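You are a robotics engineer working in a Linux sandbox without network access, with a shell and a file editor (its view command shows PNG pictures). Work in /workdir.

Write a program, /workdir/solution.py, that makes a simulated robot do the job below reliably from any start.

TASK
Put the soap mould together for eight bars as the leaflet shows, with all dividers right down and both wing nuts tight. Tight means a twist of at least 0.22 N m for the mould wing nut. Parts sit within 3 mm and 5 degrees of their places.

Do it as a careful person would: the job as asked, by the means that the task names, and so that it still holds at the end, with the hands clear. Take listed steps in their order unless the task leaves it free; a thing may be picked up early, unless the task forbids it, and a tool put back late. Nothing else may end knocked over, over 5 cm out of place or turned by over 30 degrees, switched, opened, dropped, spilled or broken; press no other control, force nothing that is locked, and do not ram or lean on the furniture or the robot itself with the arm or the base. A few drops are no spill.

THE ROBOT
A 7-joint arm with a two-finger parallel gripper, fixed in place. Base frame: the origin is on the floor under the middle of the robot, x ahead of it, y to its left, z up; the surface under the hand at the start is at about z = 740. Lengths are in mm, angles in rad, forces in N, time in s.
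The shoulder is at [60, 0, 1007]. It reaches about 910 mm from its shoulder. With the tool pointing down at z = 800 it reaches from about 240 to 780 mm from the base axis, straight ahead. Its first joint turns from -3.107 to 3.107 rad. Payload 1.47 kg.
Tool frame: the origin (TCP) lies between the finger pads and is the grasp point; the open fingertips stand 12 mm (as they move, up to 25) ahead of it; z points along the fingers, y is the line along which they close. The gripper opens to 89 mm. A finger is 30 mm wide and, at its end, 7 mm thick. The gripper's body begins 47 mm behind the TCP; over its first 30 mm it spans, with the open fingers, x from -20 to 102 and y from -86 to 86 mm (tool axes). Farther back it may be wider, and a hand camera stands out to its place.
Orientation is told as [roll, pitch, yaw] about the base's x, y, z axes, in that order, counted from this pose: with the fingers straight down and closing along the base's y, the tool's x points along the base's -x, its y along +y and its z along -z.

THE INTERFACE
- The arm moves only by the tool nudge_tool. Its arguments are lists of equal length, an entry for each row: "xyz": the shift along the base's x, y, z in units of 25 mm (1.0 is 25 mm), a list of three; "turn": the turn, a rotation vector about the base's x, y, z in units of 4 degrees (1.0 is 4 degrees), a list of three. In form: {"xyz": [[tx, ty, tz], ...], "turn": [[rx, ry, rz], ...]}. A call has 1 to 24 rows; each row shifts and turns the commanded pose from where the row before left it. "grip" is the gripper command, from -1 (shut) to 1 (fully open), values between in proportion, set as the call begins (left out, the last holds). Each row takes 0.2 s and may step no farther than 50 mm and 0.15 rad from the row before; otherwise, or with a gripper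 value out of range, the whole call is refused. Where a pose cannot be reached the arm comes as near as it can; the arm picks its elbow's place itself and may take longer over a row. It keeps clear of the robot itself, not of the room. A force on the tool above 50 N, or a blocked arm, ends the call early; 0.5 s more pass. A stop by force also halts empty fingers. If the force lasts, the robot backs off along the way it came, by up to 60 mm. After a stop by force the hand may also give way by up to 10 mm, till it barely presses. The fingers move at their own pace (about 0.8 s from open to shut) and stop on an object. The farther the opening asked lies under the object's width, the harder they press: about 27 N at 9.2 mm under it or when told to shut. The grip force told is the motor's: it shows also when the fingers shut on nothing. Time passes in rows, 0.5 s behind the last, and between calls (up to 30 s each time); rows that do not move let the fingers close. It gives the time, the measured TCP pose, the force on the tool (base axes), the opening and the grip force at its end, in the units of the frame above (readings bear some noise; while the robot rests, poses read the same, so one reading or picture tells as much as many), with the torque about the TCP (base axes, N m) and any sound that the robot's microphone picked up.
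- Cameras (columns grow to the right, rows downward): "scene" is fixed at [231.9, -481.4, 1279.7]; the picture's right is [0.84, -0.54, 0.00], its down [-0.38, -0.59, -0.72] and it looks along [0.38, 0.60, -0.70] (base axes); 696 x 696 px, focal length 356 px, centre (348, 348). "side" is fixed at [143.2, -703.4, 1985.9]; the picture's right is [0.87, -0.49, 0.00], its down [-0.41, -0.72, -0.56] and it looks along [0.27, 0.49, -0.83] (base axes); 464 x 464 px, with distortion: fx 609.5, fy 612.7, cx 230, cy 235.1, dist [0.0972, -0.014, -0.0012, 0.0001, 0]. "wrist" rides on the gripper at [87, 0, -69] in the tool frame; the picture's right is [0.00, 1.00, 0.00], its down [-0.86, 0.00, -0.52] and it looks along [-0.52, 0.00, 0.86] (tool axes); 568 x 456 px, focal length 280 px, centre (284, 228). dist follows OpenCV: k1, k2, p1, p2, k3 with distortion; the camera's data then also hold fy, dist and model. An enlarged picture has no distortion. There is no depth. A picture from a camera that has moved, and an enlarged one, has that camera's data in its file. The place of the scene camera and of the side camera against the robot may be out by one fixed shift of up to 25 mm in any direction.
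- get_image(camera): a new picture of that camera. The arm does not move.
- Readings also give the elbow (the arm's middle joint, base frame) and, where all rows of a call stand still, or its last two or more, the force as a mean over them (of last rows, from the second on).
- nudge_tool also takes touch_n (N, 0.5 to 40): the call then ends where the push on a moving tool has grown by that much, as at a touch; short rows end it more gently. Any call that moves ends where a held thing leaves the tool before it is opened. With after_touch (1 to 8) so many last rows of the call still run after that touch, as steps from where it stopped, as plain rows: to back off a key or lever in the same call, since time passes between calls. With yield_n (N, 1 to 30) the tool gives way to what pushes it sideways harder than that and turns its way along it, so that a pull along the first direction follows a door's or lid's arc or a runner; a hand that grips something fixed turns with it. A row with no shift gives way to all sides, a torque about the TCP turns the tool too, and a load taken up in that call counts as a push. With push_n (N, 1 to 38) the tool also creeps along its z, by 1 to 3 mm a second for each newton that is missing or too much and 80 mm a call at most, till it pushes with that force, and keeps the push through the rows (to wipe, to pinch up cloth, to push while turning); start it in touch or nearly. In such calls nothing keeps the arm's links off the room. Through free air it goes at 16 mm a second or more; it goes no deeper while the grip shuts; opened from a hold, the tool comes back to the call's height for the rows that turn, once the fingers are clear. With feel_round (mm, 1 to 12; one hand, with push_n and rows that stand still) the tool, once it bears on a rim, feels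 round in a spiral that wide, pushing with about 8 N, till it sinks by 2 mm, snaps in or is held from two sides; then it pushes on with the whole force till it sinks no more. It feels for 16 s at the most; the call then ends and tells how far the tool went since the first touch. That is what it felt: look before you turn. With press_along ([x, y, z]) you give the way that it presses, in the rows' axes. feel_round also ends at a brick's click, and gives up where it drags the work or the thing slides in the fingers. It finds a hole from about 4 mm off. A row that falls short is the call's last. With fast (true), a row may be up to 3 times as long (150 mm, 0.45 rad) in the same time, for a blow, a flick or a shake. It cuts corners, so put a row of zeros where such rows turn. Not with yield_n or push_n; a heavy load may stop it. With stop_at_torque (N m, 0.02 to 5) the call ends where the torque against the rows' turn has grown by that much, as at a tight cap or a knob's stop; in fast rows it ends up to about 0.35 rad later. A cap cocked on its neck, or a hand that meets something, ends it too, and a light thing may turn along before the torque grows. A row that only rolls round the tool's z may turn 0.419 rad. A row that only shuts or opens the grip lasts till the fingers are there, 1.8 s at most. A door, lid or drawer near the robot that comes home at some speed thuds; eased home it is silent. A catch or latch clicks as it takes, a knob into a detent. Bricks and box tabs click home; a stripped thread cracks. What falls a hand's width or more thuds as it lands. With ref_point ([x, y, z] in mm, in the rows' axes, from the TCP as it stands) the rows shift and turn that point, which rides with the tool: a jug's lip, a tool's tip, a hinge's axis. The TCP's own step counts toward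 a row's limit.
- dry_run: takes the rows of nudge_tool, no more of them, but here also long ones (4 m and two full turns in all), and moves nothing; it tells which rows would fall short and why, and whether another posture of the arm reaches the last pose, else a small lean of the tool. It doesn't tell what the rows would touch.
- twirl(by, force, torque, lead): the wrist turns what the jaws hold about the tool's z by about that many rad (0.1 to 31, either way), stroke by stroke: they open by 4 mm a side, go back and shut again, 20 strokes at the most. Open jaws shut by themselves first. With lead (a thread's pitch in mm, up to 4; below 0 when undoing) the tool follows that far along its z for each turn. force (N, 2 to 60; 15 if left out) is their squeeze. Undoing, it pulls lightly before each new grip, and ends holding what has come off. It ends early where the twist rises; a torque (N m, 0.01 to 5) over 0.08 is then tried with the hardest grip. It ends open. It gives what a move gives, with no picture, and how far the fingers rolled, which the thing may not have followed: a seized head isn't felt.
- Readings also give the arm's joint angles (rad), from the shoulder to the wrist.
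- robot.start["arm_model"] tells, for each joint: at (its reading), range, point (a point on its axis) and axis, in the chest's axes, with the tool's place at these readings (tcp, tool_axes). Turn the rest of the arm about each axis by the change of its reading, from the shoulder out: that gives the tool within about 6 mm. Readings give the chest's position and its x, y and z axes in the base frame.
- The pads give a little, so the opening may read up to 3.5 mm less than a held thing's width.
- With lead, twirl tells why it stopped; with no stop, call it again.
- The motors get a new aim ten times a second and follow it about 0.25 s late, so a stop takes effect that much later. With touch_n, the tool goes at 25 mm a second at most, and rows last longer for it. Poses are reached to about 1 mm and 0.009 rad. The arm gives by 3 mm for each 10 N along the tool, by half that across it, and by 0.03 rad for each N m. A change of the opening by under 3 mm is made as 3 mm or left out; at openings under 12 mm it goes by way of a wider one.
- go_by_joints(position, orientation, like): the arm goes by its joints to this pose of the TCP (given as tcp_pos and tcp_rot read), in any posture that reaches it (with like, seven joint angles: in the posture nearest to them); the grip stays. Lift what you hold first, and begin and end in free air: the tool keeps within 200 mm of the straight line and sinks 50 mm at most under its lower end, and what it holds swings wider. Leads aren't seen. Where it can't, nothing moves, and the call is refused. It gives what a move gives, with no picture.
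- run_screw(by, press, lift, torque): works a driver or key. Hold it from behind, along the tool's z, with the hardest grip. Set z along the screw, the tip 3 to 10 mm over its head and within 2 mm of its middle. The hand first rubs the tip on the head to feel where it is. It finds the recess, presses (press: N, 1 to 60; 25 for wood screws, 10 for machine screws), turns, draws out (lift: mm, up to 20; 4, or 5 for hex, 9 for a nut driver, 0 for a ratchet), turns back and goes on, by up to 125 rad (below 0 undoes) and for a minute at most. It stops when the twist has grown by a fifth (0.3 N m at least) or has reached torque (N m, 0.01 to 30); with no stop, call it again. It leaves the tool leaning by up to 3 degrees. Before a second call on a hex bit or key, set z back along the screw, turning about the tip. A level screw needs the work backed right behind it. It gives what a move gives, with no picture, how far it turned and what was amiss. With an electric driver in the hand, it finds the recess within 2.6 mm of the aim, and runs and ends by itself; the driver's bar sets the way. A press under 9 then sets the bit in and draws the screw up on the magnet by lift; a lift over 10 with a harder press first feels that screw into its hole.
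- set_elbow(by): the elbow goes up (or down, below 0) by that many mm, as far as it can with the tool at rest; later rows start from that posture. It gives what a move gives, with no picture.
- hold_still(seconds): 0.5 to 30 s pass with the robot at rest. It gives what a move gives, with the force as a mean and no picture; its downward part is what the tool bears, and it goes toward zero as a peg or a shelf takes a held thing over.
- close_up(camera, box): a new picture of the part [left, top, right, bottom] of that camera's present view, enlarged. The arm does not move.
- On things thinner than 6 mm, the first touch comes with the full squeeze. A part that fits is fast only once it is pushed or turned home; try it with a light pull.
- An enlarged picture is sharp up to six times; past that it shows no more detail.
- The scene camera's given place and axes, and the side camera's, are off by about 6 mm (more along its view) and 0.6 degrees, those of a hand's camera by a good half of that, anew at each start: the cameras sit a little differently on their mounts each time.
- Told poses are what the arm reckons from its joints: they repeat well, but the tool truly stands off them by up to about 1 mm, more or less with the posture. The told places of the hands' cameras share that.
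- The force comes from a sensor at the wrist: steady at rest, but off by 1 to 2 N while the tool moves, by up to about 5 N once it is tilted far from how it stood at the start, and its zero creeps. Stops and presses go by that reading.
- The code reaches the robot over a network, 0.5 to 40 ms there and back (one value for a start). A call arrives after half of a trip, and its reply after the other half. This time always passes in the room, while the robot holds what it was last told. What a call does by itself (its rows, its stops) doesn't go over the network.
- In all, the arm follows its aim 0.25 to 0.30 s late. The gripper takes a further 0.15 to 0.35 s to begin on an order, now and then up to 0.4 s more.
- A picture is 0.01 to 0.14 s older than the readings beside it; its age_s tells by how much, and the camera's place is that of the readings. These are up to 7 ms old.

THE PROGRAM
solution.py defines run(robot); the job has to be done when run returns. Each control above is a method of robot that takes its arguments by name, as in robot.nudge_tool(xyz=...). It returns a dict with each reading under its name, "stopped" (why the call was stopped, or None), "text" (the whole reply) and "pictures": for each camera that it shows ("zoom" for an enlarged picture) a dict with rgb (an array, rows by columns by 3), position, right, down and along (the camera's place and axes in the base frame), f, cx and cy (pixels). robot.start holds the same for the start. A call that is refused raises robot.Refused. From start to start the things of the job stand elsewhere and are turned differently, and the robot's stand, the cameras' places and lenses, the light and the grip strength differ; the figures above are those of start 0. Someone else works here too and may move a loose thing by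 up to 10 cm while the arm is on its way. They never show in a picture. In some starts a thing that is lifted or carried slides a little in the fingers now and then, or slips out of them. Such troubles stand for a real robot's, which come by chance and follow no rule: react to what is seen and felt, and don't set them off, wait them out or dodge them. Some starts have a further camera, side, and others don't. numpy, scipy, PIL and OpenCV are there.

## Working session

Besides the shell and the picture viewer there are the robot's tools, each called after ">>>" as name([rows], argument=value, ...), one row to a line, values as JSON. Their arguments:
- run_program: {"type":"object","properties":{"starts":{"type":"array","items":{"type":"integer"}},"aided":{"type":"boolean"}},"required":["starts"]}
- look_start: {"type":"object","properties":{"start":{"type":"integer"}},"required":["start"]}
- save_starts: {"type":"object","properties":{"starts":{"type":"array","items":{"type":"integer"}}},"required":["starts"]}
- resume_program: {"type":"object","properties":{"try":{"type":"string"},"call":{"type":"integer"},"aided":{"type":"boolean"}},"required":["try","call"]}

Start 0 reads:
t: 0.0
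tcp_pos: [446.9, 119.8, 985.8]
tcp_rot: [0.0, 0.0, 0.0]
force: [0.0, 0.0, 0.0]
wrist_torque: [0.0, 0.0, 0.0]
opening: 88.8
gripper_force: 0.1
joint angles: [1.665, -0.658, -1.121, 2.187, -0.602, 1.33, -2.335]
elbow: [122.0, -156.0, 1252.8]
chest position: [-0.1, -0.1, 1007.0]
chest axes: [[1.0, 0.0004, 0.0], [-0.0004, 1.0, 0.0], [0.0, 0.0, 1.0]]
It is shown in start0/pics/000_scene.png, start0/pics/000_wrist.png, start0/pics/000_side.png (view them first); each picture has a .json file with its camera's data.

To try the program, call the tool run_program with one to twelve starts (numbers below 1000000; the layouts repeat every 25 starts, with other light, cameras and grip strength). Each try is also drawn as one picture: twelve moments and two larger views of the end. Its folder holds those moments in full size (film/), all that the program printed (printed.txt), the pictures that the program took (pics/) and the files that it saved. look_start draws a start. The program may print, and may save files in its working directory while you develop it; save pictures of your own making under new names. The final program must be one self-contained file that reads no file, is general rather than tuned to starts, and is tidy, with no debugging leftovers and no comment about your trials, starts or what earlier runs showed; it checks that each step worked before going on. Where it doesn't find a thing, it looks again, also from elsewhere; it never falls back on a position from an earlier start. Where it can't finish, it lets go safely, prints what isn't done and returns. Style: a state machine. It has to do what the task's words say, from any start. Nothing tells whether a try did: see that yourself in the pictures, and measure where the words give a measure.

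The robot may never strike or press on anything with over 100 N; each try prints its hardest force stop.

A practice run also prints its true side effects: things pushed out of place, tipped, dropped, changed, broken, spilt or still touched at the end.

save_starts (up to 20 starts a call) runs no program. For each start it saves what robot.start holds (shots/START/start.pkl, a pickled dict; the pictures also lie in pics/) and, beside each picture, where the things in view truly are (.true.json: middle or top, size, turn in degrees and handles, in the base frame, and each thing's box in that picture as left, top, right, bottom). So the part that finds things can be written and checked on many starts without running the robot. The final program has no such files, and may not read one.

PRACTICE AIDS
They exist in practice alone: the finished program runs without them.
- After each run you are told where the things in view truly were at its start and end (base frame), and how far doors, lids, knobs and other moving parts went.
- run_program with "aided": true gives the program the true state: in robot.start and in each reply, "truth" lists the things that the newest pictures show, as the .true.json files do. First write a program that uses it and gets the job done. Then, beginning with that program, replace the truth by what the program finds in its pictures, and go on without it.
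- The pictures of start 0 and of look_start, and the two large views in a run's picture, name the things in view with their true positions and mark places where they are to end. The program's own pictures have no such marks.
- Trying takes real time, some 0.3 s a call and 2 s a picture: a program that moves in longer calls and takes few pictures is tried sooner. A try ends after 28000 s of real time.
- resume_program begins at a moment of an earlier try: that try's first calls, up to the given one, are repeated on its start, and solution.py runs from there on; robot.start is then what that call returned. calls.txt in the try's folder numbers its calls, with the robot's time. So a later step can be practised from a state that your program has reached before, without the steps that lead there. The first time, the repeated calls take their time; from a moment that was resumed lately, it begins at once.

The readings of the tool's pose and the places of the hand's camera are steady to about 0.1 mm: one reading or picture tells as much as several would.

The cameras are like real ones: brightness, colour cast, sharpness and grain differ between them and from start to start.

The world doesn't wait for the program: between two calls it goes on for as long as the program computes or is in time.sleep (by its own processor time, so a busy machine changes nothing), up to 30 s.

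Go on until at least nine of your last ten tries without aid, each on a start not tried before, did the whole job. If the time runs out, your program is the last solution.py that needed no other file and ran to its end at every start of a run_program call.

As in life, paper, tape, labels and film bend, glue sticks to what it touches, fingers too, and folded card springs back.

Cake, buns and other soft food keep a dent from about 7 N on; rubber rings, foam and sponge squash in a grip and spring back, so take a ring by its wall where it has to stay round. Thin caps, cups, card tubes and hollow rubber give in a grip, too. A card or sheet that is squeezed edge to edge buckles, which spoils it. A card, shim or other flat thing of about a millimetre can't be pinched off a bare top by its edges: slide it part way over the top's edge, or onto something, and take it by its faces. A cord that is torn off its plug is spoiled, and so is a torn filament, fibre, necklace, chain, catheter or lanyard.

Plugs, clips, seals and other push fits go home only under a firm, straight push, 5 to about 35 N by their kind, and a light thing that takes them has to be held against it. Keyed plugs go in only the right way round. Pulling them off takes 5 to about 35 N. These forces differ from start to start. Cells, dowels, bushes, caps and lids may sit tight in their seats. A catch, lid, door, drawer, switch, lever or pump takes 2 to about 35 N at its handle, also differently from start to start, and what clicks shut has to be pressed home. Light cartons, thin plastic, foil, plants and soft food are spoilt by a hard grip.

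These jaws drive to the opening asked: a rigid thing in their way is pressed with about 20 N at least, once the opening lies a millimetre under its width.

```bash
cd /workdir; ls -laR . | head -50; cat start0/pics/*.json; nproc; free -g; python3 -c "import sys, numpy, scipy, cv2, PIL; print(sys.version, numpy.__version__, scipy.__version__, cv2.__version__, PIL.__version__)"
```

```text
.:
total 16
drwxr-xr-x  4 agent agent 4096 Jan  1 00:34 .
drwxr-xr-x 22 root  root  4096 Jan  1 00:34 ..
drwxr-xr-x  2 agent agent 4096 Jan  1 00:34 pics
drwxr-xr-x  3 agent agent 4096 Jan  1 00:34 start0

./pics:
total 8
drwxr-xr-x 2 agent agent 4096 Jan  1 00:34 .
drwxr-xr-x 4 agent agent 4096 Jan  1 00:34 ..

./start0:
total 12
drwxr-xr-x 3 agent agent 4096 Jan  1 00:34 .
drwxr-xr-x 4 agent agent 4096 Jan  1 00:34 ..
drwxr-xr-x 2 agent agent 4096 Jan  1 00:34 pics

./start0/pics:
total 1248
drwxr-xr-x 2 agent agent   4096 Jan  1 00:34 .
drwxr-xr-x 3 agent agent   4096 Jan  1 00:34 ..
-rw-r--r-- 1 agent agent    197 Jan  1  1970 000_scene.json
-rw-r--r-- 1 agent agent 632063 Jan  1  1970 000_scene.png
-rw-r--r-- 1 agent agent    273 Jan  1  1970 000_side.json
-rw-r--r-- 1 agent agent 317030 Jan  1  1970 000_side.png
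-rw-r--r-- 1 agent agent    189 Jan  1  1970 000_wrist.json
-rw-r--r-- 1 agent agent 299716 Jan  1  1970 000_wrist.png
{"position": [231.9, -481.4, 1279.7], "right": [0.8435, -0.5371, 0.0], "down": [-0.3753, -0.5893, -0.7155], "along": [0.3843, 0.6035, -0.6987], "f": 356.0, "cx": 348.0, "cy": 348.0, "age_s": 0.099}{"position": [143.2, -703.4, 1985.9], "right": [0.872, -0.4895, 0.0], "down": [-0.4051, -0.7215, -0.5615], "along": [0.2749, 0.4896, -0.8275], "f": 609.5, "cx": 230.0, "cy": 235.1, "fy": 612.7, "dist": [0.0972, -0.014, -0.0012, 0.0001, 0], "model": "radial", "age_s": 0.07}{"position": [360.1, 118.8, 1055.3], "right": [-0.0015, 1.0, 0.0005], "down": [0.856, 0.001, 0.5168], "along": [0.5168, 0.0012, -0.856], "f": 280.3, "cx": 284.0, "cy": 228.0, "age_s": 0.08}2
               total        used        free      shared  buff/cache   available
Mem:               3           0           3           0           0           3
Swap:              0           0           0
3.13.15 (main, Aug  5 2026, 12:25:43) [GCC 15.3.0] 2.3.5 1.16.1 4.12.0 12.3.0
```

View /workdir/start0/pics/000_scene.png

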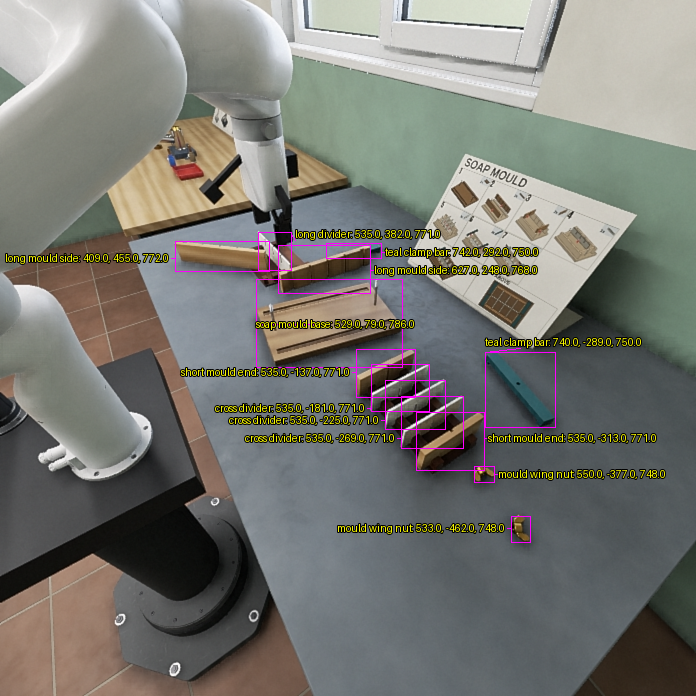

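View /workdir/start0/pics/000_wrist.png

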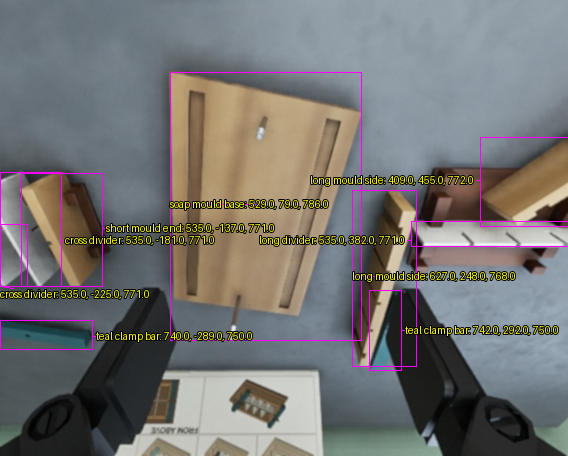

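View /workdir/start0/pics/000_side.png

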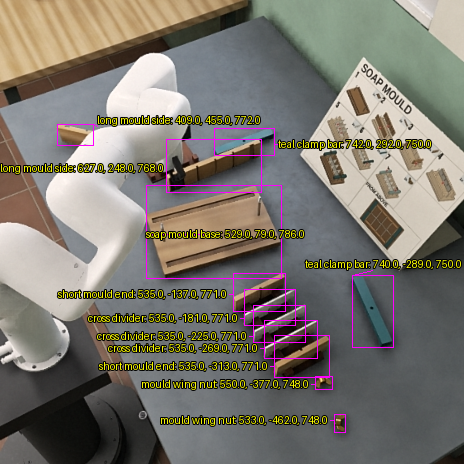

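>>> save_starts(starts=[0,1,2,3,4,5,6,7,8,9,10,11])

```text
shots/0: start.pkl, pics/000_scene.true.json, pics/000_wrist.true.json, pics/000_side.true.json
shots/1: start.pkl, pics/000_scene.true.json, pics/000_wrist.true.json, pics/000_side.true.json
shots/2: start.pkl, pics/000_scene.true.json, pics/000_wrist.true.json, pics/000_side.true.json
shots/3: start.pkl, pics/000_scene.true.json, pics/000_wrist.true.json, pics/000_side.true.json
shots/4: start.pkl, pics/000_scene.true.json, pics/000_wrist.true.json, pics/000_side.true.json
shots/5: start.pkl, pics/000_scene.true.json, pics/000_wrist.true.json, pics/000_side.true.json
shots/6: start.pkl, pics/000_scene.true.json, pics/000_wrist.true.json, pics/000_side.true.json
shots/7: start.pkl, pics/000_scene.true.json, pics/000_wrist.true.json, pics/000_side.true.json
shots/8: start.pkl, pics/000_scene.true.json, pics/000_wrist.true.json, pics/000_side.true.json
shots/9: start.pkl, pics/000_scene.true.json, pics/000_wrist.true.json, pics/000_side.true.json
shots/10: start.pkl, pics/000_scene.true.json, pics/000_wrist.true.json, pics/000_side.true.json
shots/11: start.pkl, pics/000_scene.true.json, pics/000_wrist.true.json, pics/000_side.true.json
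```

```bash
cd /workdir; cat > solution.py <<'EOF'
import numpy as np, pickle
def run(robot):
    s = robot.start
    print({k:v for k,v in s.items() if k not in ('pictures',)})
    print(dir(robot))
    r = robot.close_up(camera='scene', box=[405,140,645,380])
    print(r['text'])
    r = robot.close_up(camera='scene', box=[430,150,546,266])
    r = robot.close_up(camera='scene', box=[520,170,636,286])
    r = robot.close_up(camera='scene', box=[410,210,526,326])
    r = robot.close_up(camera='scene', box=[470,230,586,346])
    r = robot.close_up(camera='scene', box=[250,230,410,390])
    r = robot.close_up(camera='scene', box=[345,340,505,500])
    r = robot.close_up(camera='scene', box=[170,200,310,340])
    r = robot.close_up(camera='scene', box=[450,440,566,556])
    r = robot.close_up(camera='side', box=[290,50,464,270])
    print({k:(v if k!='pictures' else {c:{a:(b if a!='rgb' else b.shape) for a,b in p.items()} for c,p in v.items()}) for k,v in r.items()})
EOF
```

```text
(no output)
```

>>> run_program(starts=[0], aided=true)

```text
start 0: the program ran to its end; ended at 1 s after 10 calls; force stops 0; side effects: none; picture: runs/002_start0/film.png
truly, at the start (base frame, mm): soap mould base middle [529.0, 79.0, 786.0], turned -11.0 degrees; long mould side middle [409.0, 455.0, 772.0], turned -46.0 degrees; long mould side middle [627.0, 248.0, 768.0], turned 178.0 degrees; short mould end middle [535.0, -137.0, 771.0], turned -180.0 degrees; short mould end middle [535.0, -313.0, 771.0], turned 0.0 degrees; long divider middle [535.0, 382.0, 771.0], turned -90.0 degrees; cross divider middle [535.0, -181.0, 771.0], turned 0.0 degrees; cross divider middle [535.0, -225.0, 771.0], turned 0.0 degrees; cross divider middle [535.0,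 -269.0, 771.0], turned 0.0 degrees; teal clamp bar middle [742.0, 292.0, 750.0], turned -3.0 degrees; teal clamp bar middle [740.0, -289.0, 750.0], turned 76.0 degrees; mould wing nut middle [533.0, -462.0, 748.0], turned 54.0 degrees; mould wing nut middle [550.0, -377.0, 748.0], turned -15.0 degrees
truly, at the end (base frame, mm): soap mould base middle [529.0, 79.0, 786.0], turned -11.0 degrees; long mould side middle [409.0, 455.0, 772.0], turned -46.0 degrees; long mould side middle [627.0, 248.0, 768.0], turned 178.0 degrees; short mould end middle [535.0, -137.0, 771.0], turned -180.0 degrees; short mould end middle [535.0, -313.0, 771.0], turned 0.0 degrees; long divider middle [535.0, 382.0, 771.0], turned -90.0 degrees; cross divider middle [535.0, -181.0, 771.0], turned 0.0 degrees; cross divider middle [535.0, -225.0, 771.0], turned 0.0 degrees; cross divider middle [535.0, -269.0, 771.0], turned 0.0 degrees; teal clamp bar middle [742.0, 292.0, 750.0], turned -3.0 degrees; teal clamp bar middle [740.0, -289.0, 750.0], turned 76.0 degrees; mould wing nut middle [533.0, -462.0, 748.0], turned 54.0 degrees; mould wing nut middle [550.0, -377.0, 748.0], turned -15.0 degrees
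 '__reduce_ex__', '__repr__', '__setattr__', '__sizeof__', '__static_attributes__', '__str__', '__subclasshook__', '__weakref__', '_answer', '_n', 'start']
2.90 times; it has an f, cx and cy of its own
{'stopped': None, 'text': '2.14 times; it has an f, cx and cy of its own', '2.14 times; it has an f, cx and cy of its own': '', 'truth': [{'name': 'soap mould base', 'centre': [529.0, 79.0, 786.0], 'size': [292.0, 184.0, 93.0], 'yaw': -11.0, 'tilt': 0, 'foot_top_z': [740.0, 833.0]}, {'name': 'long mould side', 'centre': [409.0, 455.0, 772.0], 'size': [268.0, 14.0, 56.0], 'yaw': -46.0, 'tilt': 2, 'foot_top_z': [740.0, 804.0]}, {'name': 'long mould side', 'centre': [627.0, 248.0, 768.0], 'size': [268.0, 14.0, 56.0], 'yaw': 178.0, 'tilt': 0, 'foot_top_z': [740.0, 796.0]}, {'name': 'short mould end', 'centre': [535.0, -137.0, 771.0], 'size': [129.0, 12.0, 50.0], 'yaw': -180.0, 'tilt': 0, 'foot_top_z': [746.0, 796.0]}, {'name': 'short mould end', 'centre': [535.0, -313.0, 771.0], 'size': [129.0, 12.0, 50.0], 'yaw': 0.0, 'tilt': 0, 'foot_top_z': [746.0, 796.0]}, {'name': 'long divider', 'centre': [535.0, 382.0, 771.0], 'size': [210.0, 4.0, 50.0], 'yaw': -90.0, 'tilt': 0, 'foot_top_z': [746.0, 796.0]}, {'name': 'cross divider', 'centre': [535.0, -181.0, 771.0], 'size': [129.0, 4.0, 50.0], 'yaw': 0.0, 'tilt': 0, 'foot_top_z': [746.0, 796.0]}, {'name': 'cross divider', 'centre': [535.0, -225.0, 771.0], 'size': [129.0, 4.0, 50.0], 'yaw': 0.0, 'tilt': 0, 'foot_top_z': [746.0, 796.0]}, {'name': 'cross divider', 'centre': [535.0, -269.0, 771.0], 'size': [129.0, 4.0, 50.0], 'yaw': 0.0, 'tilt': 0, 'foot_top_z': [746.0, 796.0]}, {'name': 'teal clamp bar', 'centre': [742.0, 292.0, 750.0], 'size': [172.0, 24.0, 20.0], 'yaw': -3.0, 'tilt': 0, 'foot_top_z': [740.0, 760.0]}, {'name': 'teal clamp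 bar', 'centre': [740.0, -289.0, 750.0], 'size': [172.0, 24.0, 20.0], 'yaw': 76.0, 'tilt': 0, 'foot_top_z': [740.0, 760.0]}, {'name': 'mould wing nut', 'centre': [533.0, -462.0, 748.0], 'size': [34.0, 16.0, 19.0], 'yaw': 54.0, 'tilt': 90, 'foot_top_z': [740.0, 756.0]}, {'name': 'mould wing nut', 'centre': [550.0, -377.0, 748.0], 'size': [34.0, 16.0, 19.0], 'yaw': -15.0, 'tilt': 90, 'foot_top_z': [740.0, 756.0]}], 'pictures': {'zoom': {'position': array([ 143.2, -703.4, 1985.9]), 'right': array([ 0.872 , -0.4895,  0.    ]), 'down': array([-0.4051, -0.7215, -0.5615]), 'along': array([ 0.2749,  0.4896, -0.8275]), 'f': 1304.2, 'cx': -33.2, 'cy': 389.7, 'age_s': 0.095, 'rgb': (464, 464, 3)}}}
```

```bash
cd /workdir; ls -R runs | head -50; cat runs/002_start0/printed.txt | head -c 9000; cat shots/0/pics/000_scene.true.json
```

```text
runs:
002_start0

runs/002_start0:
calls.txt
film
film.png
pics
printed.txt
solution.py

runs/002_start0/film:
00_0s.png
01_0s.png
02_0s.png
03_0s.png
04_0s.png
05_0s.png
06_1s.png
07_1s.png
08_1s.png
09_1s.png
10_1s.png
11_1s.png

runs/002_start0/pics:
000_scene.json
000_scene.png
000_side.json
000_side.png
000_wrist.json
000_wrist.png
001_zoom.json
001_zoom.png
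002_zoom.json
002_zoom.png
003_zoom.json
003_zoom.png
004_zoom.json
004_zoom.png
005_zoom.json
005_zoom.png
006_zoom.json
006_zoom.png
007_zoom.json
007_zoom.png
008_zoom.json
008_zoom.png
009_zoom.json
009_zoom.png
{'stopped': None, 'text': 't: 0.0\ntcp_pos: [446.9, 119.8, 985.8]\ntcp_rot: [0.0, 0.0, 0.0]\nforce: [0.0, 0.0, 0.0]\nwrist_torque: [0.0, 0.0, 0.0]\nopening: 88.8\ngripper_force: 0.1\njoint angles: [1.665, -0.658, -1.121, 2.187, -0.602, 1.33, -2.335]\nelbow: [122.0, -156.0, 1252.8]\nchest position: [-0.1, -0.1, 1007.0]\nchest axes: [[1.0, 0.0004, 0.0], [-0.0004, 1.0, 0.0], [0.0, 0.0, 1.0]]', 't': 0.0, 'tcp_pos': [446.9, 119.8, 985.8], 'tcp_rot': [0.0, 0.0, 0.0], 'force': [0.0, 0.0, 0.0], 'wrist_torque': [0.0, 0.0, 0.0], 'opening': 88.8, 'gripper_force': 0.1, 'joint angles': [1.665, -0.658, -1.121, 2.187, -0.602, 1.33, -2.335], 'elbow': [122.0, -156.0, 1252.8], 'chest position': [-0.1, -0.1, 1007.0], 'chest axes': [[1.0, 0.0004, 0.0], [-0.0004, 1.0, 0.0], [0.0, 0.0, 1.0]], 'truth': [{'name': 'soap mould base', 'centre': [529.0, 79.0, 786.0], 'size': [292.0, 184.0, 93.0], 'yaw': -11.0, 'tilt': 0, 'foot_top_z': [740.0, 833.0]}, {'name': 'long mould side', 'centre': [409.0, 455.0, 772.0], 'size': [268.0, 14.0, 56.0], 'yaw': -46.0, 'tilt': 2, 'foot_top_z': [740.0, 804.0]}, {'name': 'long mould side', 'centre': [627.0, 248.0, 768.0], 'size': [268.0, 14.0, 56.0], 'yaw': 178.0, 'tilt': 0, 'foot_top_z': [740.0, 796.0]}, {'name': 'short mould end', 'centre': [535.0, -137.0, 771.0], 'size': [129.0, 12.0, 50.0], 'yaw': -180.0, 'tilt': 0, 'foot_top_z': [746.0, 796.0]}, {'name': 'short mould end', 'centre': [535.0, -313.0, 771.0], 'size': [129.0, 12.0, 50.0], 'yaw': 0.0, 'tilt': 0, 'foot_top_z': [746.0, 796.0]}, {'name': 'long divider', 'centre': [535.0, 382.0, 771.0], 'size':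 [210.0, 4.0, 50.0], 'yaw': -90.0, 'tilt': 0, 'foot_top_z': [746.0, 796.0]}, {'name': 'cross divider', 'centre': [535.0, -181.0, 771.0], 'size': [129.0, 4.0, 50.0], 'yaw': 0.0, 'tilt': 0, 'foot_top_z': [746.0, 796.0]}, {'name': 'cross divider', 'centre': [535.0, -225.0, 771.0], 'size': [129.0, 4.0, 50.0], 'yaw': 0.0, 'tilt': 0, 'foot_top_z': [746.0, 796.0]}, {'name': 'cross divider', 'centre': [535.0, -269.0, 771.0], 'size': [129.0, 4.0, 50.0], 'yaw': 0.0, 'tilt': 0, 'foot_top_z': [746.0, 796.0]}, {'name': 'teal clamp bar', 'centre': [742.0, 292.0, 750.0], 'size': [172.0, 24.0, 20.0], 'yaw': -3.0, 'tilt': 0, 'foot_top_z': [740.0, 760.0]}, {'name': 'teal clamp bar', 'centre': [740.0, -289.0, 750.0], 'size': [172.0, 24.0, 20.0], 'yaw': 76.0, 'tilt': 0, 'foot_top_z': [740.0, 760.0]}, {'name': 'mould wing nut', 'centre': [533.0, -462.0, 748.0], 'size': [34.0, 16.0, 19.0], 'yaw': 54.0, 'tilt': 90, 'foot_top_z': [740.0, 756.0]}, {'name': 'mould wing nut', 'centre': [550.0, -377.0, 748.0], 'size': [34.0, 16.0, 19.0], 'yaw': -15.0, 'tilt': 90, 'foot_top_z': [740.0, 756.0]}], 'arm_model': {'at': [1.66539, -0.65764, -1.12015, 2.18672, -0.60301, 1.32942, -2.33508], 'range': [[-3.05433, 3.05433], [-2.02458, 2.05949], [-3.05433, 3.05433], [-0.05236, 3.15905], [-3.05433, 3.05433], [-1.65806, 3.10669], [-3.05433, 3.05433]], 'point': [[60.0, 0.0, 0.0], [60.0, 0.0, 0.0], [76.9, -178.3, 231.9], [122.3, -155.8, 245.9], [394.6, 65.0, 225.7], [394.6, 65.0, 225.7], [447.1, 119.8, 128.6]], 'axis': [[0.0, 0.0, 1.0], [-0.9955, -0.0945, 0.0], [0.0578, -0.6086, 0.7914], [-0.5009, 0.6681, 0.5503], [0.6715, 0.7011, -0.2399], [-0.7222, 0.6917, -0.0003], [-0.0004, -0.0008, -1.0]], 'slides': [False, False, False, False, False, False, False], 'tcp': [447.0, 119.6, -21.2], 'tool_axes': [[-1.0, -0.0004, 0.0004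], [-0.0004, 1.0, -0.0008], [-0.0004, -0.0008, -1.0]]}}
['Refused', '__class__', '__copy__', '__deepcopy__', '__delattr__', '__dict__', '__dir__', '__doc__', '__eq__', '__firstlineno__', '__format__', '__ge__', '__getattr__', '__getattribute__', '__getstate__', '__gt__', '__hash__', '__init__', '__init_subclass__', '__le__', '__lt__', '__module__', '__ne__', '__new__', '__reduce__', '__reduce_ex__', '__repr__', '__setattr__', '__sizeof__', '__static_attributes__', '__str__', '__subclasshook__', '__weakref__', '_answer', '_n', 'start']
2.90 times; it has an f, cx and cy of its own
{'stopped': None, 'text': '2.14 times; it has an f, cx and cy of its own', '2.14 times; it has an f, cx and cy of its own': '', 'truth': [{'name': 'soap mould base', 'centre': [529.0, 79.0, 786.0], 'size': [292.0, 184.0, 93.0], 'yaw': -11.0, 'tilt': 0, 'foot_top_z': [740.0, 833.0]}, {'name': 'long mould side', 'centre': [409.0, 455.0, 772.0], 'size': [268.0, 14.0, 56.0], 'yaw': -46.0, 'tilt': 2, 'foot_top_z': [740.0, 804.0]}, {'name': 'long mould side', 'centre': [627.0, 248.0, 768.0], 'size': [268.0, 14.0, 56.0], 'yaw': 178.0, 'tilt': 0, 'foot_top_z': [740.0, 796.0]}, {'name': 'short mould end', 'centre': [535.0, -137.0, 771.0], 'size': [129.0, 12.0, 50.0], 'yaw': -180.0, 'tilt': 0, 'foot_top_z': [746.0, 796.0]}, {'name': 'short mould end', 'centre': [535.0, -313.0, 771.0], 'size': [129.0, 12.0, 50.0], 'yaw': 0.0, 'tilt': 0, 'foot_top_z': [746.0, 796.0]}, {'name': 'long divider', 'centre': [535.0, 382.0, 771.0], 'size': [210.0, 4.0, 50.0], 'yaw': -90.0, 'tilt': 0, 'foot_top_z': [746.0, 796.0]}, {'name': 'cross divider', 'centre': [535.0, -181.0, 771.0], 'size': [129.0, 4.0, 50.0], 'yaw': 0.0, 'tilt': 0, 'foot_top_z': [746.0, 796.0]}, {'name': 'cross divider', 'centre': [535.0, -225.0, 771.0], 'size':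 [129.0, 4.0, 50.0], 'yaw': 0.0, 'tilt': 0, 'foot_top_z': [746.0, 796.0]}, {'name': 'cross divider', 'centre': [535.0, -269.0, 771.0], 'size': [129.0, 4.0, 50.0], 'yaw': 0.0, 'tilt': 0, 'foot_top_z': [746.0, 796.0]}, {'name': 'teal clamp bar', 'centre': [742.0, 292.0, 750.0], 'size': [172.0, 24.0, 20.0], 'yaw': -3.0, 'tilt': 0, 'foot_top_z': [740.0, 760.0]}, {'name': 'teal clamp bar', 'centre': [740.0, -289.0, 750.0], 'size': [172.0, 24.0, 20.0], 'yaw': 76.0, 'tilt': 0, 'foot_top_z': [740.0, 760.0]}, {'name': 'mould wing nut', 'centre': [533.0, -462.0, 748.0], 'size': [34.0, 16.0, 19.0], 'yaw': 54.0, 'tilt': 90, 'foot_top_z': [740.0, 756.0]}, {'name': 'mould wing nut', 'centre': [550.0, -377.0, 748.0], 'size': [34.0, 16.0, 19.0], 'yaw': -15.0, 'tilt': 90, 'foot_top_z': [740.0, 756.0]}], 'pictures': {'zoom': {'position': array([ 143.2, -703.4, 1985.9]), 'right': array([ 0.872 , -0.4895,  0.    ]), 'down': array([-0.4051, -0.7215, -0.5615]), 'along': array([ 0.2749,  0.4896, -0.8275]), 'f': 1304.2, 'cx': -33.2, 'cy': 389.7, 'age_s': 0.095, 'rgb': (464, 464, 3)}}}
{"time_s": 0.0, "things": [{"name": "soap mould base", "centre": [529.0, 79.0, 786.0], "size": [292.0, 184.0, 93.0], "yaw": -11.0, "tilt": 0, "foot_top_z": [740.0, 833.0], "box": [256, 279, 402, 367]}, {"name": "long mould side", "centre": [409.0, 455.0, 772.0], "size": [268.0, 14.0, 56.0], "yaw": -46.0, "tilt": 2, "foot_top_z": [740.0, 804.0], "box": [175, 241, 269, 271]}, {"name": "long mould side", "centre": [627.0, 248.0, 768.0], "size": [268.0, 14.0, 56.0], "yaw": 178.0, "tilt": 0, "foot_top_z": [740.0, 796.0], "box": [278, 245, 370, 293]}, {"name": "short mould end", "centre": [535.0, -137.0, 771.0], "size": [129.0, 12.0, 50.0], "yaw": -180.0, "tilt": 0, "foot_top_z": [746.0, 796.0], "box": [356, 349, 415, 397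]}, {"name": "short mould end", "centre": [535.0, -313.0, 771.0], "size": [129.0, 12.0, 50.0], "yaw": 0.0, "tilt": 0, "foot_top_z": [746.0, 796.0], "box": [416, 412, 484, 470]}, {"name": "long divider", "centre": [535.0, 382.0, 771.0], "size": [210.0, 4.0, 50.0], "yaw": -90.0, "tilt": 0, "foot_top_z": [746.0, 796.0], "box": [258, 232, 291, 270]}, {"name": "cross divider", "centre": [535.0, -181.0, 771.0], "size": [129.0, 4.0, 50.0], "yaw": 0.0, "tilt": 0, "foot_top_z": [746.0, 796.0], "box": [371, 364, 429, 411]}, {"name": "cross divider", "centre": [535.0, -225.0, 771.0], "size": [129.0, 4.0, 50.0], "yaw": 0.0, "tilt": 0, "foot_top_z": [746.0, 796.0], "box": [385, 380, 445, 429]}, {"name": "cross divider", "centre": [535.0, -269.0, 771.0], "size": [129.0, 4.0, 50.0], "yaw": 0.0, "tilt": 0, "foot_top_z": [746.0, 796.0], "box": [401, 396, 463, 448]}, {"name": "teal clamp bar", "centre": [742.0, 292.0, 750.0], "size": [172.0, 24.0, 20.0], "yaw": -3.0, "tilt": 0, "foot_top_z": [740.0, 760.0], "box": [326, 243, 381, 258]}, {"name": "teal clamp bar", "centre": [740.0, -289.0, 750.0], "size": [172.0, 24.0, 20.0], "yaw": 76.0, "tilt": 0, "foot_top_z": [740.0, 760.0], "box": [485, 352, 555, 427]}, {"name": "mould wing nut", "centre": [533.0, -462.0, 748.0], "size": [34.0, 16.0, 19.0], "yaw": 54.0, "tilt": 90, "foot_top_z": [740.0, 756.0], "box": [511, 516, 530, 542]}, {"name": "mould wing nut", "centre": [550.0, -377.0, 748.0], "size": [34.0, 16.0, 19.0], "yaw": -15.0, "tilt": 90, "foot_top_z": [740.0, 756.0], "box": [474, 466, 494, 482]}]}
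```

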